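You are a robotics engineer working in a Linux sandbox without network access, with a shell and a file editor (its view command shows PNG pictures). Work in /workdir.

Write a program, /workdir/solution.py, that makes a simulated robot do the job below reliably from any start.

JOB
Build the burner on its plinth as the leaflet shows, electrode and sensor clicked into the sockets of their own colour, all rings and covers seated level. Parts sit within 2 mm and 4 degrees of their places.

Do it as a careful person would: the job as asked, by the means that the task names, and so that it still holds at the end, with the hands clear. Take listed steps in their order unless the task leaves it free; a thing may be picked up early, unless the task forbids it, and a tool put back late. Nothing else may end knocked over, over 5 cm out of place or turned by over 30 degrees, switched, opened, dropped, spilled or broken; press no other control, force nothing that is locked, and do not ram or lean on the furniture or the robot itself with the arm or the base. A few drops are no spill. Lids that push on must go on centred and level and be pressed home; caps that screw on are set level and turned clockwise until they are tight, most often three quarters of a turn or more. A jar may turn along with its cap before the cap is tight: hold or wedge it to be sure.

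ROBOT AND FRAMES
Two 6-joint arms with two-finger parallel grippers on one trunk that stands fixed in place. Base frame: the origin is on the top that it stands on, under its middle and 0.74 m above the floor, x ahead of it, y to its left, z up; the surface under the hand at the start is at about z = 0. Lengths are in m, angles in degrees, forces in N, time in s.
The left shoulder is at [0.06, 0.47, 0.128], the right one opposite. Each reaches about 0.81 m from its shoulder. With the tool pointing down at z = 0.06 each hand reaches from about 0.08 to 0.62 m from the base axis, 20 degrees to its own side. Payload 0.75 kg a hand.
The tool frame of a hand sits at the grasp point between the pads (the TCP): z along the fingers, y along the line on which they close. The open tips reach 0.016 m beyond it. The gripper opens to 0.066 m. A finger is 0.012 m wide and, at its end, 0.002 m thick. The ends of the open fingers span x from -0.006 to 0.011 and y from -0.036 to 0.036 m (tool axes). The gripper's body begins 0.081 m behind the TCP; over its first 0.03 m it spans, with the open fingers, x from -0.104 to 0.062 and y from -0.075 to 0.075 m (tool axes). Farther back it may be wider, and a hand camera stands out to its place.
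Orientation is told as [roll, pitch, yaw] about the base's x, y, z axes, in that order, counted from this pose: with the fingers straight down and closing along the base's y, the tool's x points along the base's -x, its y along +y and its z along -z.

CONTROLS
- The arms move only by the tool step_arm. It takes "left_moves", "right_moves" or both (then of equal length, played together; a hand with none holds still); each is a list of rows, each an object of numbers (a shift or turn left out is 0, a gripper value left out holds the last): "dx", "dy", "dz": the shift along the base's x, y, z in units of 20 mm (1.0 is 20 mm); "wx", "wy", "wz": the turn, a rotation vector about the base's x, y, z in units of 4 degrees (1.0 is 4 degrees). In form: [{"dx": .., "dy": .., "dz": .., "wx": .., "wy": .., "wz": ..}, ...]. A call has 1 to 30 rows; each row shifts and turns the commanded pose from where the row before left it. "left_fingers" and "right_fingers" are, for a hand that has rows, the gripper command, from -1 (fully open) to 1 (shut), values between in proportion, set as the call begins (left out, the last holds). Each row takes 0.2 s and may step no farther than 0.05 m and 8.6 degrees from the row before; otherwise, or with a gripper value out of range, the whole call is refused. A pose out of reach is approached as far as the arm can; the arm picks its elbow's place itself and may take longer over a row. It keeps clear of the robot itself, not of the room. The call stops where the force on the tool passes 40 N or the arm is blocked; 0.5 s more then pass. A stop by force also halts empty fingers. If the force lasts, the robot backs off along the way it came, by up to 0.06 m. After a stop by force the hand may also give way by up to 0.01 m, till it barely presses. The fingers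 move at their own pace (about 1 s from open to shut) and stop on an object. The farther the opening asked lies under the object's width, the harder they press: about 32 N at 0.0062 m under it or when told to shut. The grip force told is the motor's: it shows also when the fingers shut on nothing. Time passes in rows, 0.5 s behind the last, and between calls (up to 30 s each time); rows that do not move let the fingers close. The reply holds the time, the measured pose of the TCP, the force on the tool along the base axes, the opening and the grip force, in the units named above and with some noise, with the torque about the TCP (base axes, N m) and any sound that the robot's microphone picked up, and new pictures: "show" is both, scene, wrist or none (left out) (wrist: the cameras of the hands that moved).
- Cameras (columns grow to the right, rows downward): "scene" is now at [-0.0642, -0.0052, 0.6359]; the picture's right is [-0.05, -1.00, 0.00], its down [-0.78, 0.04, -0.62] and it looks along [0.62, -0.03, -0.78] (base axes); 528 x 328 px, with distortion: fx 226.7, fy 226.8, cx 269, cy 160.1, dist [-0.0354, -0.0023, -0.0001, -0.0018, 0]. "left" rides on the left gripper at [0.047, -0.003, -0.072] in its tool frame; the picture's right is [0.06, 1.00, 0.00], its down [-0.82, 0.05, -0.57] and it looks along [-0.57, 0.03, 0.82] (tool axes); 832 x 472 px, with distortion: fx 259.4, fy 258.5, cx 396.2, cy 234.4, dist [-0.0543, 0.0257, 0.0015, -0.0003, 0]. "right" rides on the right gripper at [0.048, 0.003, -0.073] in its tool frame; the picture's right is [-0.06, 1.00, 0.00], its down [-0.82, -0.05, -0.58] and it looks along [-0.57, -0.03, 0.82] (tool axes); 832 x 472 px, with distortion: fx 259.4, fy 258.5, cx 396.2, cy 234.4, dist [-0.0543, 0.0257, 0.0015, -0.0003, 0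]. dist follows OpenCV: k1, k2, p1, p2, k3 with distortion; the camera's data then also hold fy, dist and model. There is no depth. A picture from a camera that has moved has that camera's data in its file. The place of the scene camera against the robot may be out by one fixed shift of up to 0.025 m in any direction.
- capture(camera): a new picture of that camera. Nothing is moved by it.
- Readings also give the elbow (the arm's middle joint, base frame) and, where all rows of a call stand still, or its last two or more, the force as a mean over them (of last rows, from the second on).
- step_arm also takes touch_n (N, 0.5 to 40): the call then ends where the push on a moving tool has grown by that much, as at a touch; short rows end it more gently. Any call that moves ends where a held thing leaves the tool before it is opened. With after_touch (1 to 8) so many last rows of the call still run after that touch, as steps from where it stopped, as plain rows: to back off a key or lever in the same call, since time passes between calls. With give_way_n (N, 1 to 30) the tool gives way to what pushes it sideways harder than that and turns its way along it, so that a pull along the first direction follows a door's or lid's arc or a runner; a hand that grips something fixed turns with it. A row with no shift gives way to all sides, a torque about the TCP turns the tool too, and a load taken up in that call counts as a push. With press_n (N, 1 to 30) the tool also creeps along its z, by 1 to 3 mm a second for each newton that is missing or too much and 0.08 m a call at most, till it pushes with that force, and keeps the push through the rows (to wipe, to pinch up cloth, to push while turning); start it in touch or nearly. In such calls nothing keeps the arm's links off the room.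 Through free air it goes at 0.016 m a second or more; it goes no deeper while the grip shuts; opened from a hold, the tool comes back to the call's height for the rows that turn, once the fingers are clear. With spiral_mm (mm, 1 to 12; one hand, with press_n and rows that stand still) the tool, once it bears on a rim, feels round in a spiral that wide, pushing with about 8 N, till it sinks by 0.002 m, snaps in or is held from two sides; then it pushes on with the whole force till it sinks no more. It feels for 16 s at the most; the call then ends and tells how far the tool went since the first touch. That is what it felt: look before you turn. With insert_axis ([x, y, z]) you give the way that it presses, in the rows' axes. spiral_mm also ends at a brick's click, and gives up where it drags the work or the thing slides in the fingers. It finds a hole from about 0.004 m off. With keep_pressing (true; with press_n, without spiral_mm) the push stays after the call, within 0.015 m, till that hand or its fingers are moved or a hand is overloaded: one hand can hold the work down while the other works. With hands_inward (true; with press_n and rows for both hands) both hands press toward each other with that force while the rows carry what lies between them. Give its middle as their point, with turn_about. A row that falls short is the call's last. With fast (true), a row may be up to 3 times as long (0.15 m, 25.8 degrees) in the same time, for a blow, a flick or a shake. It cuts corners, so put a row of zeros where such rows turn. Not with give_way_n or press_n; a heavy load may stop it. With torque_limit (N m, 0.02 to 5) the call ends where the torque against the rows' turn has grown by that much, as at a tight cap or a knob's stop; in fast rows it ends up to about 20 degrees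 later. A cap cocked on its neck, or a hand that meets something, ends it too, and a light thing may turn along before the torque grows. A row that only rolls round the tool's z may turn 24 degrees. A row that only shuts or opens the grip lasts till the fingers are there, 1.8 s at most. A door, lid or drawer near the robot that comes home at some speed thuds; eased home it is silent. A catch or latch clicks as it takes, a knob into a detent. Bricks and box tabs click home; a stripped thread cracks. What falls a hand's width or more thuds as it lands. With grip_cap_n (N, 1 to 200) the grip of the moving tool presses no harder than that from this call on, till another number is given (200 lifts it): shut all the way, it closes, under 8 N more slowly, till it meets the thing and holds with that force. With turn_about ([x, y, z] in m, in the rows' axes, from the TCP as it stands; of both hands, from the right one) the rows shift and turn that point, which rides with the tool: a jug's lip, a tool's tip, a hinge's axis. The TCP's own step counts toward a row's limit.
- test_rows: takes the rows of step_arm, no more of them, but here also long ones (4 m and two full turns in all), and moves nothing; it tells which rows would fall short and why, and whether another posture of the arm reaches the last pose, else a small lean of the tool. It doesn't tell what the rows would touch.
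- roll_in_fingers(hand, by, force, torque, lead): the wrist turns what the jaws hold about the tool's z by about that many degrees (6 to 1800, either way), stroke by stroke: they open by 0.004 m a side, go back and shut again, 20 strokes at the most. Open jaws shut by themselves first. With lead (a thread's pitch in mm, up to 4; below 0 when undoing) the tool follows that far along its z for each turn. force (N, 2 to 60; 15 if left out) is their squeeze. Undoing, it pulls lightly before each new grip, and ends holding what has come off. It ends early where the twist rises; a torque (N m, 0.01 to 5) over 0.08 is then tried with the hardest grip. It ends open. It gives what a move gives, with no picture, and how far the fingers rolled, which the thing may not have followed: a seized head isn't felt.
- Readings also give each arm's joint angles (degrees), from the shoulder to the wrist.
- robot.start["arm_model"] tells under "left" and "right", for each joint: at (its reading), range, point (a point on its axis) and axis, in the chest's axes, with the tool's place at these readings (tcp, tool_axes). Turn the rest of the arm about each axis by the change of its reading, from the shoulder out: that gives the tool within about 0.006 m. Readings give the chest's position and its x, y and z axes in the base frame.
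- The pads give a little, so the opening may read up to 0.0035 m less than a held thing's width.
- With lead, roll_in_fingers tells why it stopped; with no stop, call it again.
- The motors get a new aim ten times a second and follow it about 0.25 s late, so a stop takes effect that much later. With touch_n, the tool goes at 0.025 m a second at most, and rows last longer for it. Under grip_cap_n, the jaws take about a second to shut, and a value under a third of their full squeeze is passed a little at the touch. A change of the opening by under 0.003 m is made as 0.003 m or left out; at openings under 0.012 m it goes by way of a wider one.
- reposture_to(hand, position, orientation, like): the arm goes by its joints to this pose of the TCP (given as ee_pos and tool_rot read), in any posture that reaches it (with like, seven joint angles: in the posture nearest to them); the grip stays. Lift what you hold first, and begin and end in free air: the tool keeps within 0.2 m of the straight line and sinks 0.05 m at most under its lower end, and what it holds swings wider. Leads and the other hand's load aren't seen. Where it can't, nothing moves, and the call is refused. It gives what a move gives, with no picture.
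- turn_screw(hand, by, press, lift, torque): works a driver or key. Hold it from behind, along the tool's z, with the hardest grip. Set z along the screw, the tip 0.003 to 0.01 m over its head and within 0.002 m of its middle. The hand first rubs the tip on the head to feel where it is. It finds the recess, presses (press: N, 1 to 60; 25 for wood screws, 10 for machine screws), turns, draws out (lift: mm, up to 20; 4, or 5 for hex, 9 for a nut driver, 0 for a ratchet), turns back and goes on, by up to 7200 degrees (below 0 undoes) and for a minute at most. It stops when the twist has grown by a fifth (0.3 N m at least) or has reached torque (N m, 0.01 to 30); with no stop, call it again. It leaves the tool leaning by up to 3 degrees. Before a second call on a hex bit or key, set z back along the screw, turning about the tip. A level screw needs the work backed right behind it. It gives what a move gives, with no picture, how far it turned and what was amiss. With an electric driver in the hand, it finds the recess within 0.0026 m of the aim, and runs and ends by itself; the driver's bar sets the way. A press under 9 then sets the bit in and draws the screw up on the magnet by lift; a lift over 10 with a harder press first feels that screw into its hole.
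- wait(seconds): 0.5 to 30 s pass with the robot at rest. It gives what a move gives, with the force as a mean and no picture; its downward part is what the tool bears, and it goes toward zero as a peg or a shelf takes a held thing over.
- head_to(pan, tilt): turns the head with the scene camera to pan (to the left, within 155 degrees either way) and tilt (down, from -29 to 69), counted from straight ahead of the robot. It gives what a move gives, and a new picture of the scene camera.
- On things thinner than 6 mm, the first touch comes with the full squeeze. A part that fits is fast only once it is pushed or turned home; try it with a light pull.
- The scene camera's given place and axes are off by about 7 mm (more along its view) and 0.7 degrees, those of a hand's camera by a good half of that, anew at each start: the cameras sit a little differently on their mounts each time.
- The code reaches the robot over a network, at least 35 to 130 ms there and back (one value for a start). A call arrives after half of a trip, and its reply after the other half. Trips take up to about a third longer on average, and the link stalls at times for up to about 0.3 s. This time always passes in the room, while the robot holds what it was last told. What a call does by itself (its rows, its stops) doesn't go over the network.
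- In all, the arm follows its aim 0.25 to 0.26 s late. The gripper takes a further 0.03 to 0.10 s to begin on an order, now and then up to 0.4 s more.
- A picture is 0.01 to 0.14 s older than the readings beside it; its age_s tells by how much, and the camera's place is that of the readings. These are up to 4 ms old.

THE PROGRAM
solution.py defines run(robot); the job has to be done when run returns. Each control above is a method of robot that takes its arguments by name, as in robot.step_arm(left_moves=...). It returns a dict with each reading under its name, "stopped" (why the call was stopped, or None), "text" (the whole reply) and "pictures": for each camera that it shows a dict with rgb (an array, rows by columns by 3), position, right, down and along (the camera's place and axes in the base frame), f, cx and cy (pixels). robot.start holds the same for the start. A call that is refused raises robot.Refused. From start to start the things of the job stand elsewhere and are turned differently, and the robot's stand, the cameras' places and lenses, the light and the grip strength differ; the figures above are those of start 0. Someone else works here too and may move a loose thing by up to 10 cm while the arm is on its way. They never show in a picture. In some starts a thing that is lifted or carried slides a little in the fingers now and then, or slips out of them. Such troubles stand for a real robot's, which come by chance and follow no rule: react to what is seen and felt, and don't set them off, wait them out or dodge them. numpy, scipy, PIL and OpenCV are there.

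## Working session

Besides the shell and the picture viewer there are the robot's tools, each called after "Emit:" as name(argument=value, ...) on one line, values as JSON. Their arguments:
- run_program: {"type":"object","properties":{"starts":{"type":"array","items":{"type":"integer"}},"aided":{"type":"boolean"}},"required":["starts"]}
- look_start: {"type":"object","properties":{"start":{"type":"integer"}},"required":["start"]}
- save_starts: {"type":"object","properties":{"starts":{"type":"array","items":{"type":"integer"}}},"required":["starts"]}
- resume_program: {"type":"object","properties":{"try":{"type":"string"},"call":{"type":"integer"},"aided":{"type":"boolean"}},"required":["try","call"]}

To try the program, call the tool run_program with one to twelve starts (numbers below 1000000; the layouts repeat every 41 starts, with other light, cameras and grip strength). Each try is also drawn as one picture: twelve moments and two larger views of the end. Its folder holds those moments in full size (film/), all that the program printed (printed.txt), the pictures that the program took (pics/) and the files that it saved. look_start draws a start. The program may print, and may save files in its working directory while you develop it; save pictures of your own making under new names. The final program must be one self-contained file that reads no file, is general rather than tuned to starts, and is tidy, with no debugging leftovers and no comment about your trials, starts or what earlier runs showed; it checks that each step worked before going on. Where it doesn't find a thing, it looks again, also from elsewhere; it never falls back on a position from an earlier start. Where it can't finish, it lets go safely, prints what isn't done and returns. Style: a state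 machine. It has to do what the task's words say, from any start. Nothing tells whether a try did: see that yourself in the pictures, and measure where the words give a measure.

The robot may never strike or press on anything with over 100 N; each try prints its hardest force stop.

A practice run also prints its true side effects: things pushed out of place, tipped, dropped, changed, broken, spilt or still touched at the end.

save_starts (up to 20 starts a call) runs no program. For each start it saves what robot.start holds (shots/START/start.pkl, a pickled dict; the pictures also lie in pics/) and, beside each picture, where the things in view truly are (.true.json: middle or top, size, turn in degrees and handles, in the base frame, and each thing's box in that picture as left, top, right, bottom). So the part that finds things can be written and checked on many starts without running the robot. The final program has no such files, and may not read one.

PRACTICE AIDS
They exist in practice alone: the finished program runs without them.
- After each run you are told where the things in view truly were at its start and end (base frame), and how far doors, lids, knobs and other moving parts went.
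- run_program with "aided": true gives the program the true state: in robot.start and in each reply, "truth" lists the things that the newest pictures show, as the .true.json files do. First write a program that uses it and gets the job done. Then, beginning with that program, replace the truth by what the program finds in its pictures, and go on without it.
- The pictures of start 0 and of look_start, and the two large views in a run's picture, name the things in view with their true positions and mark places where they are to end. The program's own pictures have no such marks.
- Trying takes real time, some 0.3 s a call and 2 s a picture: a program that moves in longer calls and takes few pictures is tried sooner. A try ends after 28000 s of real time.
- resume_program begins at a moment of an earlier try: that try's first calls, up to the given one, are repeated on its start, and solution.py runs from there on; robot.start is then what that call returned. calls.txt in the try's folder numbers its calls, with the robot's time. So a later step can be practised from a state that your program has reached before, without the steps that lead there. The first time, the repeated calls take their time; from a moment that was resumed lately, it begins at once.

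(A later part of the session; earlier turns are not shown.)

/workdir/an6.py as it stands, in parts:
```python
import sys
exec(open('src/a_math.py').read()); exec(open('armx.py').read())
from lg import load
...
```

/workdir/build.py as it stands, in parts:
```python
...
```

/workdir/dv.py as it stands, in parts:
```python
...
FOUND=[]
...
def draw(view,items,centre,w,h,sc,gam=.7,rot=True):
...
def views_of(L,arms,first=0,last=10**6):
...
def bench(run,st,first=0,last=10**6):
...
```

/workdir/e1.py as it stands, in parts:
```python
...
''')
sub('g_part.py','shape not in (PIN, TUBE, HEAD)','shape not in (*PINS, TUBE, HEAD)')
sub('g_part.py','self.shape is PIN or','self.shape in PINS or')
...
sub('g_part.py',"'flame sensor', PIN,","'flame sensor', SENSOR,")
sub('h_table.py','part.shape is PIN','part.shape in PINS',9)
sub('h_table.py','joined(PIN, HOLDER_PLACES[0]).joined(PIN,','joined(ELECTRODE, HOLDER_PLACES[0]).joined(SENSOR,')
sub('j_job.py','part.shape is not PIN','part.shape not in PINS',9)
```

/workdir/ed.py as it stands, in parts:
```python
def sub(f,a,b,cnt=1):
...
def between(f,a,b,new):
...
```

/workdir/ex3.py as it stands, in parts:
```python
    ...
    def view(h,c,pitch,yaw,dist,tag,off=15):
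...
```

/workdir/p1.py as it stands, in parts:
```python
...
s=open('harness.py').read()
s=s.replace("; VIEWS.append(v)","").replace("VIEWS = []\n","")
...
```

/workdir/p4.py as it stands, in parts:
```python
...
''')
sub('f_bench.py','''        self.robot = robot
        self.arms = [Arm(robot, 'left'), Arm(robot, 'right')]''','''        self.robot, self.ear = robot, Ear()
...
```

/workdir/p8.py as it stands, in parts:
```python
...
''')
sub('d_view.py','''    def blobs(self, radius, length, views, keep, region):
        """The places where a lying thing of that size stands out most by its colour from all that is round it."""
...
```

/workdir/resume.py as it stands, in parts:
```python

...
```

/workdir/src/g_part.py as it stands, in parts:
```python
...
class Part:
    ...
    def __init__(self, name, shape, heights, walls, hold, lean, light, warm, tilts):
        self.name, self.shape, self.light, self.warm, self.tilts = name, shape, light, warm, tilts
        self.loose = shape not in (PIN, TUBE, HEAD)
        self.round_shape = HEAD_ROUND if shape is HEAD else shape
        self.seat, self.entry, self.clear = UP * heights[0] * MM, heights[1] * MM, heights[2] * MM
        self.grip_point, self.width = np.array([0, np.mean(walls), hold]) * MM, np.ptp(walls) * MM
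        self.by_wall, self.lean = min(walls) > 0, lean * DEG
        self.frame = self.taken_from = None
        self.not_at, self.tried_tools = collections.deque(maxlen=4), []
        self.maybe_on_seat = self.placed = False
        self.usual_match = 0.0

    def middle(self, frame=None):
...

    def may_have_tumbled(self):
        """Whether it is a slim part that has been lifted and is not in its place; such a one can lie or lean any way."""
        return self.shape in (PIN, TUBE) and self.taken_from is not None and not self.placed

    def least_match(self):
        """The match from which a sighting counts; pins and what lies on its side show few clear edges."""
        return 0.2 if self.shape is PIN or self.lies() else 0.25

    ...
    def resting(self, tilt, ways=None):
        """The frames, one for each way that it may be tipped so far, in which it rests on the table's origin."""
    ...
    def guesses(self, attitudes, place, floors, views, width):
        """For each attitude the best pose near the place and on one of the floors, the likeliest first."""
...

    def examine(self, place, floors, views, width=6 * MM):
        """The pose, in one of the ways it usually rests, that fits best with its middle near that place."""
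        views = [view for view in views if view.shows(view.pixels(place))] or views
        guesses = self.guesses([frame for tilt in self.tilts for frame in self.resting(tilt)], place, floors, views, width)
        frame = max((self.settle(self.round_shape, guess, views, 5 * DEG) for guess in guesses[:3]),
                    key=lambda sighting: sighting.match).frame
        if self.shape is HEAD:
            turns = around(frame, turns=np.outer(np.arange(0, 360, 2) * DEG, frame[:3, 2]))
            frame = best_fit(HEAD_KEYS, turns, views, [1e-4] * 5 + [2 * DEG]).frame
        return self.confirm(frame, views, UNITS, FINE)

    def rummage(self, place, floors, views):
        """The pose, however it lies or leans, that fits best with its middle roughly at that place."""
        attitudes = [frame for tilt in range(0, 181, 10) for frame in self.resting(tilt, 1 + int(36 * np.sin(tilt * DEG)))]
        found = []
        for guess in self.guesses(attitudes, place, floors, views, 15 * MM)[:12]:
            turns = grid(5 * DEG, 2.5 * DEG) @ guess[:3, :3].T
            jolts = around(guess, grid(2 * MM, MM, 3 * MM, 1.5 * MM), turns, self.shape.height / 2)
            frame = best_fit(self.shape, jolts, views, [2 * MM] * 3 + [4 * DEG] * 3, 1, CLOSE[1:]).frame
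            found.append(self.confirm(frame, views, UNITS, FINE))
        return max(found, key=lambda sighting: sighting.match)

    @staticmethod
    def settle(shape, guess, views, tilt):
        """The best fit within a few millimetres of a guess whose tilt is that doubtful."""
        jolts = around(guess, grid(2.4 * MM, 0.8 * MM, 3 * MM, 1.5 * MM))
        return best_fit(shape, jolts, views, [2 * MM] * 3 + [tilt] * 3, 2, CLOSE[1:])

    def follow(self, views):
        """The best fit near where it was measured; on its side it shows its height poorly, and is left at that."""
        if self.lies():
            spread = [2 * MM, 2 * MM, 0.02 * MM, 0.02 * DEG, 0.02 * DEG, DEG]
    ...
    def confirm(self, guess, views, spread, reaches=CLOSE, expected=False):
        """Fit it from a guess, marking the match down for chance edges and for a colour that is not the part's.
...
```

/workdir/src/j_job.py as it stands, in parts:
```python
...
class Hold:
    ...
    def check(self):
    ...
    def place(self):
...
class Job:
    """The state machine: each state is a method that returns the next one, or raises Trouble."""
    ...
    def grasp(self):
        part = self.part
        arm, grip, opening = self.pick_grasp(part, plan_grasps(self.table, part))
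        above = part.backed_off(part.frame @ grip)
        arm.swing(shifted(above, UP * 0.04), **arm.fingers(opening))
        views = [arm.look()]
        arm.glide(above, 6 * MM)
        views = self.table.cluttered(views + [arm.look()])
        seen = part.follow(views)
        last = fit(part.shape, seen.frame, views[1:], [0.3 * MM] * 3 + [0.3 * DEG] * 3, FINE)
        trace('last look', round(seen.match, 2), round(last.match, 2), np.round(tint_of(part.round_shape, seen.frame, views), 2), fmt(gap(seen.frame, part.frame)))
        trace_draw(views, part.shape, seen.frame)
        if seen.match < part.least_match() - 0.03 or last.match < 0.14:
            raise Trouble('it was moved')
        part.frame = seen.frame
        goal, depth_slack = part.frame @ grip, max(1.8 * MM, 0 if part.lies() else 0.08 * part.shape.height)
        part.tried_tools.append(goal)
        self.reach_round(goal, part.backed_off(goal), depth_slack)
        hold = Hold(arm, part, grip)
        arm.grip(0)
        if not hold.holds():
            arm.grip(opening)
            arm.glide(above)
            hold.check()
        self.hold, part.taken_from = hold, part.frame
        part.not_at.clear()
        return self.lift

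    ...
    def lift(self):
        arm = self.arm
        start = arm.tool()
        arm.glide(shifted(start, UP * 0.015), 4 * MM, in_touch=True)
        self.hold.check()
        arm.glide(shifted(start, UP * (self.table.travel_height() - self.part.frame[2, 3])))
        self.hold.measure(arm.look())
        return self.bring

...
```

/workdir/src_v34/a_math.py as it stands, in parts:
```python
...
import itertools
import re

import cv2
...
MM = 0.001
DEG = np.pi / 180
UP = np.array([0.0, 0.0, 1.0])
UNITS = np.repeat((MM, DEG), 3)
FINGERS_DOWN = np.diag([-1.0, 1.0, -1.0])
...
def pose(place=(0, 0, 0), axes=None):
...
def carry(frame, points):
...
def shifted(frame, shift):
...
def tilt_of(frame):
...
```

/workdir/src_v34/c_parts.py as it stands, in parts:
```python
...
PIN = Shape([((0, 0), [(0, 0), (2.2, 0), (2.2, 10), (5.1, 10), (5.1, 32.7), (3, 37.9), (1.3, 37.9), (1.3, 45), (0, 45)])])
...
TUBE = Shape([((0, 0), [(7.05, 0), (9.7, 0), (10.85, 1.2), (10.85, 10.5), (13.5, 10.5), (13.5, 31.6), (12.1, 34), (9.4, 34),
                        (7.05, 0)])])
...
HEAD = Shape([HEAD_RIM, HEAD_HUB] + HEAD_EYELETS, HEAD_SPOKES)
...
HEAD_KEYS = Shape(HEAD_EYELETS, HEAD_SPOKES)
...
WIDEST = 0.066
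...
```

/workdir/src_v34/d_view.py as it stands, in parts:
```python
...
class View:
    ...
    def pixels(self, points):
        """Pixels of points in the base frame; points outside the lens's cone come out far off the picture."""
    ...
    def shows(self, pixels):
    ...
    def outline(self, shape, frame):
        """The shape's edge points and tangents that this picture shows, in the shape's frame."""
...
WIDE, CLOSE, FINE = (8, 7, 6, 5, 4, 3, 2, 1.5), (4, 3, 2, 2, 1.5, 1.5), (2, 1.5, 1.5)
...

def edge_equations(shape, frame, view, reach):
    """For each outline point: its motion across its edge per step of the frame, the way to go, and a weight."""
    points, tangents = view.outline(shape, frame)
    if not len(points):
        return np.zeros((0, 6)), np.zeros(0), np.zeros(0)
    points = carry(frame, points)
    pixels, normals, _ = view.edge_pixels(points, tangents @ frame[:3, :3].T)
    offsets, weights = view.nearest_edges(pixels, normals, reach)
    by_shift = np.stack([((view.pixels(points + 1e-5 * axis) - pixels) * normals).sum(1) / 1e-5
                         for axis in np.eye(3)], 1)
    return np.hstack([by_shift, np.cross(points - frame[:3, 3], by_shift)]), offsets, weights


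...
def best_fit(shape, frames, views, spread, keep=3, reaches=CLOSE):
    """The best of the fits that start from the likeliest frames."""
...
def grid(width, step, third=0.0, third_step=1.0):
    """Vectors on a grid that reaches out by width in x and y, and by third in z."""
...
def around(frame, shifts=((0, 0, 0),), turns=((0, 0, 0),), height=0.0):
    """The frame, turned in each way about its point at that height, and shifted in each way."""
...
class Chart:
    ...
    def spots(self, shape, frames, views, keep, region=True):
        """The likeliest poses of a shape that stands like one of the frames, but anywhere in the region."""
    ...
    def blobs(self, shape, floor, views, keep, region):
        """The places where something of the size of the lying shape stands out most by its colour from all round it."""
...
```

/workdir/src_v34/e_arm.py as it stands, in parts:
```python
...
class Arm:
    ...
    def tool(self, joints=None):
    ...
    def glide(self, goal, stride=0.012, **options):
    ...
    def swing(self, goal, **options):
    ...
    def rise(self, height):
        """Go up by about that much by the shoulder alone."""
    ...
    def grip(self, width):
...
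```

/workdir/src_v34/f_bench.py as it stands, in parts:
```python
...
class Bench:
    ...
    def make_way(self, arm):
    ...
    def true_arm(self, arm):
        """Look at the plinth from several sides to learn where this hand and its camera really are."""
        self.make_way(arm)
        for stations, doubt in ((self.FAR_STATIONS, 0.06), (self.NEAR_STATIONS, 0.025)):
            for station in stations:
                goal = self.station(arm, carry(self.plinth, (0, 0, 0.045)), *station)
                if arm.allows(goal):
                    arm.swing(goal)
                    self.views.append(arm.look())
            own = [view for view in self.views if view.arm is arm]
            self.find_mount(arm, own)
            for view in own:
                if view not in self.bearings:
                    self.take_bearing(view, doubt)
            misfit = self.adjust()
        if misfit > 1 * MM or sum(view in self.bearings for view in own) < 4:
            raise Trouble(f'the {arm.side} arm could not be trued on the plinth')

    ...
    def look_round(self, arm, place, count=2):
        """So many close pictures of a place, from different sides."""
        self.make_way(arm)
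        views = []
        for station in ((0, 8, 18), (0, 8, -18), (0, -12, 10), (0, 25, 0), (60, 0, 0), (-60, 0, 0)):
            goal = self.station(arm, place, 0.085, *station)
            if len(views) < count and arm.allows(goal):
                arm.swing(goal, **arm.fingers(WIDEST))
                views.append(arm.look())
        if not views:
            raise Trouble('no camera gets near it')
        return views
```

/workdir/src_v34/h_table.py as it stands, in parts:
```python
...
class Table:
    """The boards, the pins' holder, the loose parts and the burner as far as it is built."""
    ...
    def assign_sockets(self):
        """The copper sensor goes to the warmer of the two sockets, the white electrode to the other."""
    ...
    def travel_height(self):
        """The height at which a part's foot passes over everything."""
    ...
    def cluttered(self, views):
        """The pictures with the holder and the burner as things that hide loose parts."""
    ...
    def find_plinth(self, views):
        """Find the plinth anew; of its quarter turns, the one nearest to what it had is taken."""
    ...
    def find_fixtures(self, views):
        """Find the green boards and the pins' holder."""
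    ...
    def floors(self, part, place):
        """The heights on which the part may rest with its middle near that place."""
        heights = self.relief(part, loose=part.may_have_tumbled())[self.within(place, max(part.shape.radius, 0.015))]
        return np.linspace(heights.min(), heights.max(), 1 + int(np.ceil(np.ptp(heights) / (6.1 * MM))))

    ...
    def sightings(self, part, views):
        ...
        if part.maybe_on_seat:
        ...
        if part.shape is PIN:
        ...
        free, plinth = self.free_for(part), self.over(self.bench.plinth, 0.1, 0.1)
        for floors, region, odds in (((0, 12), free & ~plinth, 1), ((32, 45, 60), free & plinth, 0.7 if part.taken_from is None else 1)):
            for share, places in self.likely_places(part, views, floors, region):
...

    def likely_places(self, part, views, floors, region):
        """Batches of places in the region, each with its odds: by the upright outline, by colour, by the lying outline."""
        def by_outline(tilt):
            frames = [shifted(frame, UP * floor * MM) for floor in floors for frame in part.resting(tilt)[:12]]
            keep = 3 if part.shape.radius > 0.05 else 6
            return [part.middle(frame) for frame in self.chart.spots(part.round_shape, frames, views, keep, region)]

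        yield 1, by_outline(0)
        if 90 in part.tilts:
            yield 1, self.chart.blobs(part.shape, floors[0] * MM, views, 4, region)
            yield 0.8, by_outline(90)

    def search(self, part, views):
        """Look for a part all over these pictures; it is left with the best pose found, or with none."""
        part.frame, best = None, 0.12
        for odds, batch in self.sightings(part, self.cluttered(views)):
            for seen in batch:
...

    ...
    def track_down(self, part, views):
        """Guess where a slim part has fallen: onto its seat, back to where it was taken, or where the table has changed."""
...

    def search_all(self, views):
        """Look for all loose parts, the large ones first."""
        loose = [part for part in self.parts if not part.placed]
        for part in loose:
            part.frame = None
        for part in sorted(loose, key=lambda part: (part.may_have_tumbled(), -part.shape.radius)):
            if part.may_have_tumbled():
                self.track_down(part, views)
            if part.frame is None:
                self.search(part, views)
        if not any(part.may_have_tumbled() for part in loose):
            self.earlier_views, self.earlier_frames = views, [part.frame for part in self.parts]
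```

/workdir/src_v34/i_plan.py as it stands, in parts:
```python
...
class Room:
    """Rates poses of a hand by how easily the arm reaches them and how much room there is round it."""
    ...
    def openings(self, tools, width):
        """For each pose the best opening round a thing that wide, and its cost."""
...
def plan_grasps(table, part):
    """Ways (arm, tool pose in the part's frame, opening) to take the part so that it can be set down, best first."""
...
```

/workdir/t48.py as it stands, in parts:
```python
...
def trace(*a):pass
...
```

```bash
cd /workdir; cat > /tmp/e.py <<'EOF'
from ed import *
sub('g_part.py','''        self.loose = shape not in (PIN, TUBE, HEAD)
''','''        self.slim, self.loose = shape in (PIN, TUBE), shape not in (PIN, TUBE, HEAD)
''')
between('g_part.py','    def may_have_tumbled','    def least_match','''    def may_have_fallen(self):
        """Whether it has been lifted and is not in its place; such a one can lean any way."""
        return self.taken_from is not None and not self.placed

''')
between('g_part.py','    def examine(self','    @staticmethod','''    def examine(self, place, floors, views, width=6 * MM):
        """The pose, in one of the ways it usually rests, that fits best with its middle near that place."""
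        views = [view for view in views if view.shows(view.pixels(place))] or views
        attitudes = [frame for tilt in self.tilts for frame in self.resting(tilt)]
        if self.may_have_fallen() and not self.slim:
            attitudes += self.resting(20, 12) + self.resting(30, 18)
        frame = max((self.settle(self.round_shape, guess, views, 5 * DEG)
                     for guess in self.guesses(attitudes, place, floors, views, width)[:3]), key=BY_MATCH).frame
        return self.confirm(self.keyed(frame, views), views, UNITS, FINE)

    def rummage(self, place, floors, views):
        """The pose, however it lies or leans, that fits best with its middle roughly at that place."""
        steepest, step = (180, 10) if self.slim else (48, 6)
        attitudes = [frame for tilt in range(0, steepest + 1, step)
                     for frame in self.resting(tilt, 1 + int(360 / step * np.sin(tilt * DEG)))]
        found = []
        for guess in self.guesses(attitudes, place, floors, views, 15 * MM)[:12]:
            turns = grid(step / 2 * DEG, step / 4 * DEG) @ guess[:3, :3].T
            jolts = around(guess, grid(2 * MM, MM, 3 * MM, 1.5 * MM), turns, self.shape.height / 2)
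            frame = best_fit(self.round_shape, jolts, views, [2 * MM] * 3 + [4 * DEG] * 3, 1, CLOSE[1:]).frame
            found.append(self.confirm(self.keyed(frame, views), views, UNITS, FINE))
        return max(found, key=BY_MATCH)

    def keyed(self, frame, views):
        """The frame turned about its axis so that the head's eyelets and spokes fit; the other parts are round."""
        if self.shape is not HEAD:
            return frame
        turns = around(frame, turns=np.outer(np.arange(0, 360, 2) * DEG, frame[:3, 2]))
        return best_fit(HEAD_KEYS, turns, views, [1e-4] * 5 + [2 * DEG]).frame

''')
sub('d_view.py','''def edge_equations(''','''BY_MATCH = operator.attrgetter('match')


def edge_equations(''')
sub('a_math.py','import re\n','import operator\nimport re\n')
sub('d_view.py','key=lambda sighting: sighting.match','key=BY_MATCH')
sub('f_bench.py','key=lambda sighting: sighting.match','key=BY_MATCH')
sub('h_table.py','key=lambda sighting: sighting.match','key=BY_MATCH')
sub('h_table.py','loose=part.may_have_tumbled())','loose=part.may_have_fallen())')
sub('h_table.py','0.7 if part.taken_from is None else 1','1 if part.may_have_fallen() else 0.7')
between('h_table.py','    def likely_places','    def search(self','''    def likely_places(self, part, views, floors, region):
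        """Batches of places in the region, each with its odds: by the upright outline, by colour, by a tipped outline."""
        def by_outline(tilt, heights):
            frames = [shifted(frame, UP * height * MM) for height in heights for frame in part.resting(tilt, 24 if tilt else 1)]
            frames = frames[::1 if part.slim else 2]
            keep = 3 if part.shape.radius > 0.05 else 6
            return [part.middle(frame) for frame in self.chart.spots(part.round_shape, frames, views, keep, region)]

        yield 1, by_outline(0, floors)
        if part.slim:
            yield 1, self.chart.blobs(part.shape, floors[0] * MM, views, 4, region)
            yield 0.8, by_outline(90, floors)
        elif part.may_have_fallen():
            yield 1, by_outline(25, {6, floors[0]})

''')
sub('h_table.py','''            frames = [shifted(frame, UP * height * MM) for height in heights for frame in part.resting(tilt, 24 if tilt else 1)]
            frames = frames[::1 if part.slim else 2]
''','''            attitudes = part.resting(tilt, 24 if part.slim else 12)[:12 if tilt else 1]
            frames = [shifted(frame, UP * height * MM) for height in heights for frame in attitudes]
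''')
between('h_table.py','    def search_all',None,'''    def search_all(self, views):
        """Look for all loose parts, the large ones first, and last a slim one that may have fallen."""
        loose = [part for part in self.parts if not part.placed]
        tumbled = [part for part in loose if part.slim and part.may_have_fallen()]
        for part in loose:
            part.frame = None
        for part in sorted(loose, key=lambda part: (part in tumbled, -part.shape.radius)):
            if part in tumbled:
                self.track_down(part, views)
            if part.frame is None:
                self.search(part, views)
        if not tumbled:
            self.earlier_views, self.earlier_frames = views, [part.frame for part in self.parts]
''')
sub('j_job.py','may_have_tumbled','may_have_fallen',9)
sub('j_job.py','''        arm.grip(0)
        for _ in range(12):''','''        arm.grip(0)
        latched = min(latched, ear.latched)
        for _ in range(12):''')
sub('j_job.py','''        arm.glide(shifted(start, UP * (self.table.travel_height() - self.part.frame[2, 3])))
''','''        lowest = carry(self.part.frame, self.part.shape.points)[:, 2].min()
        arm.glide(shifted(start, UP * (self.table.travel_height() - lowest)))
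''')
sub('f_bench.py','''        self.make_way(arm)
        views = []
        for station in ((0, 8, 18)''','''        self.make_way(arm)
        by_burner = np.linalg.norm((place - self.plinth[:3, 3])[:2]) < 0.12
        views, distance = [], max(0.085, 0.13 - place[2] if by_burner else 0)
        for station in ((0, 8, 18)''')
sub('f_bench.py','self.station(arm, place, 0.085, *station)','self.station(arm, place, distance, *station)')
EOF
PYTHONPATH=. python3 /tmp/e.py; grep -n 'tumbled' src/*.py | cut -c1-150; python3 build.py dev; cat > t82.py <<'EOF'
# fallen large parts: search in the survey after the fall, rummage in the close-ups
from dv import *
ims=[]
for st,k,a,e,c0,c1,true in eval(sys.argv[1]):
    N=[l for l in open(f'/workdir/runs/035_start{st}/notes.txt') if l[:1].isdigit()]
    first=min(int(l.split()[0]) for l in N if '== survey' in l);f1=min(int(l.split()[0]) for l in N if 'find plinth' in l)
    b,V,L=bench(35,st,0,f1);b.views=[v for v in V if v.call<first];t=Table(b);t.assign_sockets();t.find_fixtures([v for v in V if v.call>=first])
    V=views_of(L,b.arms,a,c1);S=[v for v in V if v.call<=e];C=[v for v in V if v.call>=c0]
    for j,p in enumerate(t.parts): p.placed=j<k
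    part=t.parts[k];part.taken_from=np.eye(4);t.find_plinth(S);t0=time.time();FOUND.clear();t.search(part,S);place=part.middle()
    print(st,len(S),len(C),'search',np.round(place/MM),round(tilt_of(part.frame)/DEG),true,sorted([round(s.match,2) for _,s in FOUND])[::-1][:5],round(time.time()-t0),flush=True)
    t0=time.time();C=t.cluttered(C);s=part.rummage(place,t.floors(part,place),C);part.frame=s.frame
    print('  rummage',round(s.match,2),np.round(part.middle()/MM),round(tilt_of(part.frame)/DEG),round(time.time()-t0),flush=True)
    ims+=[draw(v,[(part.shape,s.frame)],part.middle(),330,280,1.4) for v in C[:2]]
    P=plan_grasps(t,part);T=part.frame@P[0][1]
    print('  plan',P[0][0].side,np.round(T[:3,3]/MM),'tool tilt',round(tilt_of(T@pose(axes=FINGERS_DOWN))/DEG),'open',P[0][2],'crowd',Room(t).openings(T[None],part.width)[1])
cv2.imwrite(sys.argv[2],np.hstack(ims)[...,::-1])
EOF
python3 t82.py "[(128,4,322,350,351,358,(339,84,36))]" /tmp/a.png > /tmp/a.txt 2>&1 & python3 t82.py "[(122,4,467,519,520,527,(338,91,42))]" /tmp/b.png > /tmp/b.txt 2>&1; wait; cat /tmp/a.txt /tmp/b.txt; python3 -c "
import cv2,numpy as np
cv2.imwrite('v/a.png',np.hstack([cv2.imread('/tmp/a.png'),cv2.imread('/tmp/b.png')]))"
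```

```text
src/h_table.py:192:        tumbled = [part for part in loose if part.slim and part.may_have_fallen()]
src/h_table.py:195:        for part in sorted(loose, key=lambda part: (part in tumbled, -part.shape.radius)):
src/h_table.py:196:            if part in tumbled:
src/h_table.py:200:        if not tumbled:
1989 lines
128 8 2 search [344.  83.  36.] 30 (339, 84, 36) [np.float64(0.44), np.float64(0.02), np.float64(0.01)] 6
  rummage 0.33 [343.  82.  36.] 31 45
  plan left [396.  98.  45.] tool tilt 31 open 0.025799999999999997 crowd [0.34]
122 16 2 search [339.  92.  43.] 24 (338, 91, 42) [np.float64(0.45), np.float64(0.05), np.float64(0.04), np.float64(0.01), np.float64(0.01)] 57
  rummage 0.37 [339.  92.  42.] 25 41
  plan left [295.  74.  73.] tool tilt 25 open 0.025799999999999997 crowd [0.34]
```

View /workdir/v/a.png

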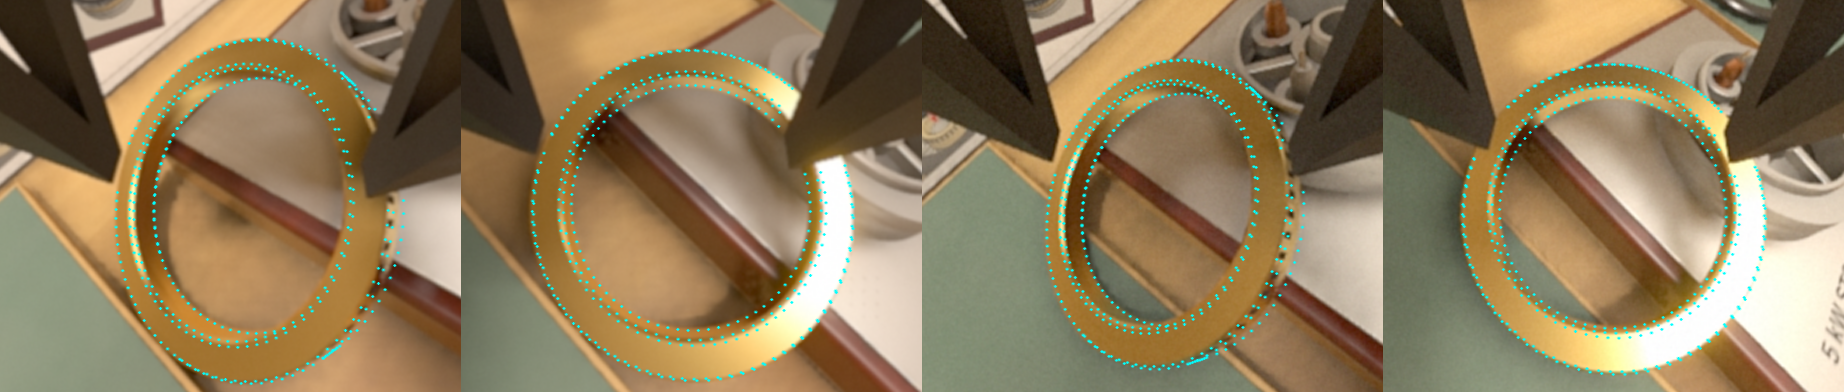

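```bash
cd /workdir; cat > ex19.py <<'EOF'
# practice: three of the larger parts are let fall on their way
def run(robot):
    job = Job(robot)
    rng = np.random.default_rng(int(abs(robot.start['left_ee_pos'][0] + robot.start['right_ee_pos'][1]) * 1e4))
    falls = set(rng.choice([p.name for p in job.table.parts[3:]], 3, replace=False))
    trace('PLAN', falls)
    real_lift = job.lift
    def lift():
        part, arm = job.part, job.arm
        if part.name not in falls: return real_lift()
        falls.remove(part.name)
        start = arm.tool()
        up = job.table.travel_height() - part.frame[2, 3]
        arm.glide(shifted(start, UP * up), 6 * MM)
        way = (job.bench.plinth[:3, 3] - part.frame[:3, 3]) * (1, 1, 0)
        way *= 1 - rng.uniform(0.05, 0.17) / np.linalg.norm(way)
        arm.swing(shifted(arm.tool(), way + UP * 0.01))
        trace('DROP', part.name, job.hold.place()[:3, 3] - job.bench.plinth[:3, 3])
        arm.grip(WIDEST)
        arm.rise(0.02)
        job.hold.check()
    job.lift = lift
    job.run()
EOF
python3 build.py dev ex19.py; rm -rf src_v36; cp -r src src_v36
```

```text
2037 lines
```

Emit:
run_program(starts=[132,133,134,135,136,137,138,139,140,141])

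```text
start 132: the program ran to its end; ended at 2304 s after 1444 calls; force stops 2, the hardest at 40 N; side effects: none; picture: runs/036_start132/film.png
truly, at the start (base frame, m): burner plinth middle [0.305, -0.024, 0.023], turned -87.0 degrees; mixing tube middle [0.234, 0.166, 0.029], turned 86.0 degrees; spoked burner head middle [0.395, 0.207, 0.023], turned -54.0 degrees; brass flame ring middle [0.316, 0.387, 0.019], turned 177.0 degrees; black cover ring middle [0.383, -0.265, 0.019], turned 162.0 degrees; small brass crown middle [0.248, -0.442, 0.022], turned -73.0 degrees; small black cover middle [0.149, -0.272, 0.008], turned -41.0 degrees; spark electrode middle [0.435, -0.385, 0.036], turned -90.0 degrees; flame sensor middle [0.375, -0.385, 0.036], turned -90.0 degrees; burner parts board middle [0.34, -0.3, 0.012], turned -90.0 degrees; burner leaflet middle [0.622, -0.015, 0.133], turned -90.0 degrees; burner ring board middle [0.329, 0.271, 0.006], turned -94.0 degrees; teal t-shirt middle [0.245, -0.648, 0.022], its own corners (two of the hem, then the upper outer ends) [[0.268, -0.699, 0.003], [0.239, -0.644, 0.002], [0.307, -0.616, 0.001], [0.13, -0.692, 0.001]], the middle of its top edge [0.21, -0.603, 0.002], 22% lying open
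truly, at the end (base frame, m): burner plinth middle [0.304, -0.024, 0.023], turned -88.0 degrees; mixing tube middle [0.304, -0.024, 0.05], turned 93.0 degrees; spoked burner head middle [0.304, -0.024, 0.05], turned -88.0 degrees; brass flame ring middle [0.304, -0.025, 0.062], turned -133.0 degrees; black cover ring middle [0.304, -0.026, 0.07], turned 165.0 degrees; small brass crown middle [0.377, -0.255, 0.022], turned -43.0 degrees; small black cover middle [0.304, -0.024, 0.074], turned 25.0 degrees; spark electrode middle [0.303, 0.009, 0.056], turned -39.0 degrees; flame sensor middle [0.337, -0.022, 0.056], turned -53.0 degrees; burner parts board middle [0.339, -0.3, 0.012], turned -90.0 degrees; burner ring board middle [0.329, 0.273, 0.006], turned -94.0 degrees; teal t-shirt middle [0.245, -0.648, 0.022], its own corners (two of the hem, then the upper outer ends) [[0.268, -0.699, 0.003], [0.239, -0.644, 0.002], [0.307, -0.616, 0.001], [0.13, -0.692, 0.001]], the middle of its top edge [0.21, -0.603, 0.002], 22% lying open
brass ring: it is not between the fingers
brass crown: it is not where it was seen
brass crown: it is not between the fingers
black cover: it is not between the fingers
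black cover: it is not where it was seen
black cover: the arm was stopped on its way
black cover: it is not where it was seen
black cover: the fingers do not get round it
black cover: it is not between the fingers
black cover: it was moved
black cover: it is not where it was seen
black cover: it is not between the fingers
black cover: it is not where it was seen
The burner is built.

start 133: the program ran to its end; ended at 1146 s after 740 calls; force stops 0; side effects: none; picture: runs/036_start133/film.png
truly, at the start (base frame, m): burner plinth middle [0.34, -0.022, 0.023], turned 171.0 degrees; mixing tube middle [0.249, 0.148, 0.029], turned 171.0 degrees; spoked burner head middle [0.41, 0.2, 0.023], turned -50.0 degrees; brass flame ring middle [0.3, 0.325, 0.019], turned -90.0 degrees; black cover ring middle [0.405, -0.24, 0.019], turned -90.0 degrees; small brass crown middle [0.272, -0.348, 0.022], turned 73.0 degrees; small black cover middle [0.207, -0.23, 0.02], turned 164.0 degrees; spark electrode middle [0.435, -0.385, 0.036], turned -90.0 degrees; flame sensor middle [0.375, -0.385, 0.036], turned -90.0 degrees; burner parts board middle [0.34, -0.3, 0.012], turned -90.0 degrees; burner ring board middle [0.34, 0.26, 0.006], turned -90.0 degrees; burner leaflet middle [0.618, -0.034, 0.133], turned -90.0 degrees
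truly, at the end (base frame, m): burner plinth middle [0.34, -0.023, 0.023], turned 171.0 degrees; mixing tube middle [0.34, -0.023, 0.05], turned 162.0 degrees; spoked burner head middle [0.34, -0.023, 0.05], turned 171.0 degrees; brass flame ring middle [0.341, -0.023, 0.062], turned -144.0 degrees; black cover ring middle [0.341, -0.023, 0.07], turned -54.0 degrees; small brass crown middle [0.34, -0.024, 0.065], turned 36.0 degrees; small black cover middle [0.341, -0.023, 0.076], turned 150.0 degrees; spark electrode middle [0.372, -0.028, 0.056], turned -93.0 degrees; flame sensor middle [0.335, -0.055, 0.056], turned -51.0 degrees; burner parts board middle [0.34, -0.3, 0.012], turned -90.0 degrees; burner ring board middle [0.34, 0.26, 0.006], turned -90.0 degrees; teal t-shirt middle [0.245, -0.648, 0.022], its own corners (two of the hem, then the upper outer ends) [[0.268, -0.699, 0.003], [0.239, -0.644, 0.002], [0.307, -0.616, 0.001], [0.13, -0.692, 0.001]], the middle of its top edge [0.21, -0.603, 0.002], 22% lying open
spoked head: it was moved
spoked head: it is not between the fingers
brass ring: it is not between the fingers
brass crown: it is not between the fingers
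The burner is built.

start 134: the program ran to its end; ended at 1395 s after 853 calls; force stops 0; side effects: none; picture: runs/036_start134/film.png
truly, at the start (base frame, m): burner plinth middle [0.218, -0.012, 0.023], turned 174.0 degrees; mixing tube middle [0.15, 0.166, 0.017], turned -126.0 degrees; spoked burner head middle [0.304, 0.202, 0.023], turned -150.0 degrees; brass flame ring middle [0.315, 0.379, 0.019], turned -112.0 degrees; black cover ring middle [0.405, -0.24, 0.019], turned -90.0 degrees; small brass crown middle [0.313, -0.369, 0.022], turned 28.0 degrees; small black cover middle [0.15, -0.258, 0.008], turned 139.0 degrees; spark electrode middle [0.435, -0.385, 0.036], turned -90.0 degrees; flame sensor middle [0.375, -0.385, 0.036], turned -90.0 degrees; burner parts board middle [0.34, -0.3, 0.012], turned -90.0 degrees; burner ring board middle [0.34, 0.26, 0.006], turned -90.0 degrees; burner leaflet middle [0.61, -0.026, 0.133], turned -89.0 degrees; teal t-shirt middle [0.245, -0.648, 0.022], its own corners (two of the hem, then the upper outer ends) [[0.268, -0.699, 0.003], [0.239, -0.644, 0.002], [0.307, -0.616, 0.001], [0.13, -0.692, 0.001]], the middle of its top edge [0.21, -0.603, 0.002], 22% lying open
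truly, at the end (base frame, m): burner plinth middle [0.218, -0.012, 0.023], turned 174.0 degrees; spoked burner head middle [0.218, -0.012, 0.05], turned 174.0 degrees; brass flame ring middle [0.217, -0.011, 0.062], turned -124.0 degrees; black cover ring middle [0.217, -0.012, 0.07], turned -68.0 degrees; small brass crown middle [0.218, -0.011, 0.065], turned 3.0 degrees; small black cover middle [0.218, -0.011, 0.076], turned 91.0 degrees; spark electrode middle [0.25, -0.015, 0.056], turned -39.0 degrees; flame sensor middle [0.215, -0.044, 0.056], turned -32.0 degrees; burner parts board middle [0.34, -0.3, 0.012], turned -90.0 degrees; burner ring board middle [0.34, 0.26, 0.006], turned -90.0 degrees; teal t-shirt middle [0.245, -0.648, 0.022], its own corners (two of the hem, then the upper outer ends) [[0.268, -0.699, 0.003], [0.239, -0.644, 0.002], [0.307, -0.616, 0.001], [0.13, -0.692, 0.001]], the middle of its top edge [0.21, -0.603, 0.002], 22% lying open
mixing tube: it is not where it was seen
spoked head: it is not between the fingers
brass ring: it is not between the fingers
brass ring: it is not between the fingers
brass crown: it is not between the fingers
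black cover: it is not between the fingers
The burner is built.

start 135: the program ran to its end; ended at 1137 s after 724 calls; force stops 0; side effects: none; picture: runs/036_start135/film.png
truly, at the start (base frame, m): burner plinth middle [0.305, -0.013, 0.023], turned -89.0 degrees; mixing tube middle [0.171, 0.027, 0.017], turned -166.0 degrees; spoked burner head middle [0.458, 0.29, 0.023], turned 85.0 degrees; brass flame ring middle [0.295, 0.349, 0.019], turned -94.0 degrees; black cover ring middle [0.409, -0.263, 0.019], turned 164.0 degrees; small brass crown middle [0.292, -0.334, 0.022], turned 162.0 degrees; small black cover middle [0.242, -0.223, 0.02], turned -100.0 degrees; spark electrode middle [0.435, -0.385, 0.036], turned -90.0 degrees; flame sensor middle [0.375, -0.385, 0.036], turned -90.0 degrees; burner parts board middle [0.34, -0.3, 0.012], turned -90.0 degrees; burner ring board middle [0.331, 0.282, 0.006], turned -94.0 degrees; burner leaflet middle [0.614, -0.012, 0.133], turned -91.0 degrees
truly, at the end (base frame, m): burner plinth middle [0.305, -0.013, 0.023], turned -89.0 degrees; mixing tube middle [0.306, -0.013, 0.05], turned -173.0 degrees; spoked burner head middle [0.305, -0.013, 0.05], turned -89.0 degrees; brass flame ring middle [0.305, -0.014, 0.062], turned -27.0 degrees; black cover ring middle [0.305, -0.014, 0.07], turned -36.0 degrees; small brass crown middle [0.306, -0.013, 0.065], turned 177.0 degrees; small black cover middle [0.305, -0.013, 0.076], turned -90.0 degrees; spark electrode middle [0.305, 0.019, 0.056], turned -34.0 degrees; flame sensor middle [0.338, -0.013, 0.056], turned -49.0 degrees; burner ring board middle [0.331, 0.283, 0.006], turned -94.0 degrees; burner parts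 board middle [0.339, -0.301, 0.012], turned -90.0 degrees; teal t-shirt middle [0.246, -0.648, 0.022], its own corners (two of the hem, then the upper outer ends) [[0.269, -0.698, 0.003], [0.24, -0.644, 0.002], [0.307, -0.615, 0.001], [0.131, -0.692, 0.001]], the middle of its top edge [0.21, -0.603, 0.002], 22% lying open
mixing tube: it does not go home
spoked head: it is not between the fingers
brass ring: it is not between the fingers
black ring: it is not between the fingers
The burner is built.

start 136: the program ran to its end; ended at 1132 s after 718 calls; force stops 0; side effects: none; picture: runs/036_start136/film.png
truly, at the start (base frame, m): burner plinth middle [0.222, -0.079, 0.023], turned -94.0 degrees; mixing tube middle [0.215, 0.091, 0.029], turned -31.0 degrees; spoked burner head middle [0.383, 0.153, 0.023], turned -55.0 degrees; brass flame ring middle [0.267, 0.348, 0.019], turned -66.0 degrees; black cover ring middle [0.405, -0.29, 0.019], turned -90.0 degrees; small brass crown middle [0.293, -0.365, 0.022], turned 101.0 degrees; small black cover middle [0.195, -0.297, 0.02], turned -124.0 degrees; spark electrode middle [0.435, -0.435, 0.036], turned -90.0 degrees; flame sensor middle [0.375, -0.435, 0.036], turned -90.0 degrees; burner parts board middle [0.34, -0.35, 0.012], turned -90.0 degrees; teal t-shirt middle [0.245, -0.698, 0.022], its own corners (two of the hem, then the upper outer ends) [[0.268, -0.749, 0.003], [0.239, -0.694, 0.002], [0.307, -0.666, 0.001], [0.13, -0.742, 0.001]], the middle of its top edge [0.21, -0.653, 0.002], 22% lying open; burner ring board middle [0.318, 0.219, 0.006], turned -95.0 degrees
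truly, at the end (base frame, m): burner plinth middle [0.222, -0.08, 0.023], turned -94.0 degrees; spoked burner head middle [0.222, -0.08, 0.05], turned -93.0 degrees; brass flame ring middle [0.222, -0.08, 0.062], turned -28.0 degrees; black cover ring middle [0.222, -0.081, 0.07], turned -29.0 degrees; small brass crown middle [0.222, -0.08, 0.065], turned 157.0 degrees; small black cover middle [0.222, -0.08, 0.076], turned -133.0 degrees; flame sensor middle [0.254, -0.082, 0.056], turned -54.0 degrees; burner parts board middle [0.339, -0.35, 0.012], turned -90.0 degrees; burner ring board middle [0.318, 0.219, 0.006], turned -95.0 degrees; teal t-shirt middle [0.245, -0.698, 0.022], its own corners (two of the hem, then the upper outer ends) [[0.268, -0.749, 0.003], [0.239, -0.694, 0.002], [0.307, -0.666, 0.001], [0.13, -0.742, 0.001]], the middle of its top edge [0.21, -0.653, 0.002], 22% lying open
spoked head: the arm was stopped on its way
brass ring: the arm was stopped on its way
black ring: it is not between the fingers
brass crown: it is not between the fingers
The burner is built.

start 137: the program ran to its end; ended at 1038 s after 680 calls; force stops 0; side effects: none; picture: runs/036_start137/film.png
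truly, at the start (base frame, m): burner plinth middle [0.3, -0.12, 0.023], turned -90.0 degrees; mixing tube middle [0.147, -0.18, 0.017], turned -159.0 degrees; spoked burner head middle [0.351, 0.097, 0.023], turned -158.0 degrees; brass flame ring middle [0.285, 0.32, 0.018], turned 127.0 degrees; black cover ring middle [0.382, -0.337, 0.019], turned -2.0 degrees; small brass crown middle [0.208, -0.49, 0.022], turned -57.0 degrees; small black cover middle [0.198, -0.337, 0.02], turned 24.0 degrees; spark electrode middle [0.435, -0.485, 0.036], turned -90.0 degrees; flame sensor middle [0.375, -0.485, 0.036], turned -90.0 degrees; burner parts board middle [0.34, -0.4, 0.012], turned -90.0 degrees; burner ring board middle [0.31, 0.166, 0.006], turned -94.0 degrees; burner leaflet middle [0.616, -0.138, 0.133], turned -89.0 degrees; teal t-shirt middle [0.245, -0.748, 0.022], its own corners (two of the hem, then the upper outer ends) [[0.268, -0.799, 0.003], [0.239, -0.744, 0.002], [0.307, -0.716, 0.001], [0.13, -0.792, 0.001]], the middle of its top edge [0.21, -0.703, 0.002], 22% lying open
truly, at the end (base frame, m): burner plinth middle [0.3, -0.12, 0.023], turned -90.0 degrees; spoked burner head middle [0.3, -0.12, 0.05], turned -90.0 degrees; brass flame ring middle [0.301, -0.12, 0.062], turned 133.0 degrees; black cover ring middle [0.3, -0.12, 0.07], turned 102.0 degrees; small brass crown middle [0.3, -0.119, 0.065], turned 7.0 degrees; small black cover middle [0.301, -0.119, 0.076], turned 16.0 degrees; flame sensor middle [0.332, -0.12, 0.056], turned -24.0 degrees; burner parts board middle [0.34, -0.4, 0.012], turned -90.0 degrees; burner ring board middle [0.31, 0.166, 0.006], turned -94.0 degrees; teal t-shirt middle [0.245, -0.748, 0.022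], its own corners (two of the hem, then the upper outer ends) [[0.268, -0.799, 0.003], [0.239, -0.744, 0.002], [0.307, -0.716, 0.001], [0.13, -0.792, 0.001]], the middle of its top edge [0.21, -0.703, 0.002], 22% lying open
brass ring: it is not between the fingers
brass ring: the arm was stopped on its way
black ring: it is not between the fingers
black cover: it is not between the fingers
The burner is built.

start 138: the program ran to its end; ended at 1188 s after 793 calls; force stops 0; side effects: none; picture: runs/036_start138/film.png
truly, at the start (base frame, m): burner plinth middle [0.317, -0.015, 0.023], turned 9.0 degrees; mixing tube middle [0.154, 0.097, 0.017], turned -15.0 degrees; spoked burner head middle [0.452, 0.299, 0.023], turned 94.0 degrees; brass flame ring middle [0.302, 0.367, 0.019], turned -86.0 degrees; black cover ring middle [0.405, -0.24, 0.019], turned -90.0 degrees; small brass crown middle [0.254, -0.441, 0.022], turned 63.0 degrees; small black cover middle [0.284, -0.275, 0.02], turned -164.0 degrees; spark electrode middle [0.435, -0.385, 0.036], turned -90.0 degrees; flame sensor middle [0.375, -0.385, 0.036], turned -90.0 degrees; burner leaflet middle [0.615, -0.01, 0.133], turned -89.0 degrees; burner ring board middle [0.34, 0.26, 0.006], turned -90.0 degrees; burner parts board middle [0.34, -0.3, 0.012], turned -90.0 degrees
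truly, at the end (base frame, m): burner plinth middle [0.32, -0.018, 0.023], turned 8.0 degrees; mixing tube middle [0.32, -0.019, 0.05], turned -16.0 degrees; spoked burner head middle [0.32, -0.019, 0.05], turned 8.0 degrees; brass flame ring middle [0.319, -0.018, 0.062], turned -50.0 degrees; black cover ring middle [0.32, -0.019, 0.07], turned -4.0 degrees; small brass crown middle [0.32, -0.018, 0.065], turned 110.0 degrees; small black cover middle [0.32, -0.019, 0.076], turned -140.0 degrees; spark electrode middle [0.288, -0.023, 0.056], turned -92.0 degrees; flame sensor middle [0.315, 0.014, 0.056], turned -42.0 degrees; burner parts board middle [0.34, -0.3, 0.012], turned -90.0 degrees; burner ring board middle [0.34, 0.26, 0.006], turned -90.0 degrees; teal t-shirt middle [0.245, -0.648, 0.022], its own corners (two of the hem, then the upper outer ends) [[0.268, -0.699, 0.003], [0.239, -0.644, 0.002], [0.307, -0.616, 0.001], [0.13, -0.692, 0.001]], the middle of its top edge [0.21, -0.603, 0.002], 22% lying open
spoked head: it is not between the fingers
spoked head: it does not go home
brass ring: it is not between the fingers
black ring: it is not between the fingers
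The burner is built.

start 139: the program ran to its end; ended at 1007 s after 681 calls; force stops 0; side effects: none; picture: runs/036_start139/film.png
truly, at the start (base frame, m): burner plinth middle [0.3, -0.02, 0.023], turned -90.0 degrees; mixing tube middle [0.19, 0.149, 0.029], turned 44.0 degrees; spoked burner head middle [0.339, 0.233, 0.023], turned 86.0 degrees; brass flame ring middle [0.265, 0.405, 0.019], turned -51.0 degrees; black cover ring middle [0.345, -0.476, 0.014], turned -93.0 degrees; small brass crown middle [0.399, -0.297, 0.022], turned 14.0 degrees; small black cover middle [0.275, -0.191, 0.02], turned -97.0 degrees; spark electrode middle [0.414, -0.392, 0.036], turned -93.0 degrees; flame sensor middle [0.354, -0.389, 0.036], turned -93.0 degrees; burner parts board middle [0.323, -0.303, 0.012], turned -93.0 degrees; burner ring board middle [0.33, 0.259, 0.006], turned -91.0 degrees; burner leaflet middle [0.613, -0.144, 0.133], turned -89.0 degrees; teal t-shirt middle [0.246, -0.648, 0.022], its own corners (two of the hem, then the upper outer ends) [[0.269, -0.698, 0.003], [0.24, -0.644, 0.002], [0.307, -0.615, 0.001], [0.131, -0.692, 0.001]], the middle of its top edge [0.21, -0.603, 0.002], 22% lying open
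truly, at the end (base frame, m): burner plinth middle [0.3, -0.02, 0.023], turned -90.0 degrees; mixing tube middle [0.3, -0.02, 0.05], turned 76.0 degrees; spoked burner head middle [0.301, -0.02, 0.05], turned -89.0 degrees; brass flame ring middle [0.3, -0.02, 0.062], turned -136.0 degrees; black cover ring middle [0.3, -0.021, 0.07], turned 24.0 degrees; small brass crown middle [0.3, -0.02, 0.065], turned 23.0 degrees; small black cover middle [0.3, -0.02, 0.076], turned -14.0 degrees; spark electrode middle [0.3, 0.013, 0.056], turned -38.0 degrees; flame sensor middle [0.333, -0.02, 0.056], turned -79.0 degrees; burner parts board middle [0.323, -0.303, 0.012], turned -93.0 degrees; burner ring board middle [0.33, 0.259, 0.006], turned -91.0 degrees; teal t-shirt middle [0.246, -0.648, 0.022], its own corners (two of the hem, then the upper outer ends) [[0.269, -0.698, 0.003], [0.24, -0.644, 0.002], [0.307, -0.615, 0.001], [0.131, -0.692, 0.001]], the middle of its top edge [0.21, -0.603, 0.002], 22% lying open
spoked head: it is not between the fingers
brass crown: it is not between the fingers
black cover: it is not between the fingers
The burner is built.

start 140: the program ran to its end; ended at 1088 s after 706 calls; force stops 0; side effects: none; picture: runs/036_start140/film.png
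truly, at the start (base frame, m): burner plinth middle [0.239, -0.027, 0.023], turned -173.0 degrees; mixing tube middle [0.155, 0.135, 0.017], turned -22.0 degrees; spoked burner head middle [0.316, 0.195, 0.023], turned -158.0 degrees; brass flame ring middle [0.296, 0.363, 0.019], turned 95.0 degrees; black cover ring middle [0.391, -0.244, 0.019], turned -149.0 degrees; small brass crown middle [0.18, -0.368, 0.019], turned -162.0 degrees; small black cover middle [0.167, -0.252, 0.01], turned 47.0 degrees; spark electrode middle [0.435, -0.385, 0.036], turned -90.0 degrees; flame sensor middle [0.375, -0.385, 0.036], turned -90.0 degrees; burner parts board middle [0.34, -0.3, 0.012], turned -90.0 degrees; burner ring board middle [0.34, 0.26, 0.006], turned -90.0 degrees; teal t-shirt middle [0.245, -0.648, 0.022], its own corners (two of the hem, then the upper outer ends) [[0.268, -0.699, 0.003], [0.239, -0.644, 0.002], [0.307, -0.616, 0.001], [0.13, -0.692, 0.001]], the middle of its top edge [0.21, -0.603, 0.002], 22% lying open
truly, at the end (base frame, m): burner plinth middle [0.239, -0.027, 0.023], turned -173.0 degrees; spoked burner head middle [0.239, -0.027, 0.05], turned -173.0 degrees; brass flame ring middle [0.239, -0.027, 0.062], turned 62.0 degrees; black cover ring middle [0.239, -0.028, 0.07], turned -144.0 degrees; small brass crown middle [0.239, -0.027, 0.065], turned 170.0 degrees; small black cover middle [0.239, -0.028, 0.076], turned -51.0 degrees; spark electrode middle [0.271, -0.023, 0.056], turned -57.0 degrees; flame sensor middle [0.243, -0.059, 0.056], turned -49.0 degrees; burner parts board middle [0.34, -0.3, 0.012], turned -90.0 degrees; burner ring board middle [0.34, 0.26, 0.006], turned -90.0 degrees; teal t-shirt middle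 [0.245, -0.648, 0.022], its own corners (two of the hem, then the upper outer ends) [[0.268, -0.699, 0.003], [0.239, -0.644, 0.002], [0.307, -0.616, 0.001], [0.13, -0.692, 0.001]], the middle of its top edge [0.21, -0.603, 0.002], 22% lying open
spoked head: it is not between the fingers
black ring: it is not between the fingers
brass crown: it is not between the fingers
The burner is built.

start 141: the program ran to its end; ended at 1637 s after 1159 calls; force stops 0; side effects: none; picture: runs/036_start141/film.png
truly, at the start (base frame, m): burner plinth middle [0.3, -0.02, 0.023], turned -90.0 degrees; mixing tube middle [0.216, 0.149, 0.029], turned -2.0 degrees; spoked burner head middle [0.413, 0.224, 0.023], turned -8.0 degrees; brass flame ring middle [0.288, 0.407, 0.018], turned 82.0 degrees; black cover ring middle [0.383, -0.229, 0.019], turned -54.0 degrees; small brass crown middle [0.47, -0.459, 0.016], turned 151.0 degrees; small black cover middle [0.175, -0.22, 0.014], turned -172.0 degrees; spark electrode middle [0.435, -0.385, 0.036], turned -90.0 degrees; flame sensor middle [0.375, -0.385, 0.036], turned -90.0 degrees; burner parts board middle [0.34, -0.3, 0.012], turned -90.0 degrees; burner leaflet middle [0.605, -0.02, 0.133], turned -90.0 degrees; burner ring board middle [0.34, 0.26, 0.006], turned -90.0 degrees; teal t-shirt middle [0.245, -0.648, 0.022], its own corners (two of the hem, then the upper outer ends) [[0.268, -0.699, 0.003], [0.239, -0.644, 0.002], [0.307, -0.616, 0.001], [0.13, -0.692, 0.001]], the middle of its top edge [0.21, -0.603, 0.002], 22% lying open
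truly, at the end (base frame, m): burner plinth middle [0.3, -0.02, 0.023], turned -90.0 degrees; spoked burner head middle [0.3, -0.02, 0.05], turned -90.0 degrees; brass flame ring middle [0.3, -0.02, 0.062], turned 0.0 degrees; black cover ring middle [0.3, -0.021, 0.07], turned -59.0 degrees; small brass crown middle [0.3, -0.021, 0.065], turned 121.0 degrees; small black cover middle [0.299, -0.019, 0.081], turned -43.0 degrees; spark electrode middle [0.3, 0.012, 0.056], turned -31.0 degrees; flame sensor middle [0.333, -0.02, 0.056], turned -91.0 degrees; burner parts board middle [0.34, -0.301, 0.012], turned -90.0 degrees; burner ring board middle [0.34, 0.26, 0.006], turned -90.0 degrees; teal t-shirt middle [0.245, -0.648, 0.022], its own corners (two of the hem, then the upper outer ends) [[0.268, -0.699, 0.003], [0.239, -0.644, 0.002], [0.307, -0.616, 0.001], [0.13, -0.692, 0.001]], the middle of its top edge [0.21, -0.603, 0.002], 22% lying open
black ring: it is not between the fingers
brass crown: it is not between the fingers
black cover: it is not between the fingers
black cover: it does not sit well
black cover: it does not sit well
black cover: it does not sit well
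black cover: it does not sit well
black cover: it does not sit well
black cover: it does not sit well
black cover: it does not go home
black cover: it does not sit well
black cover: it does not sit well
black cover: it does not sit well
Not done: black cover
```

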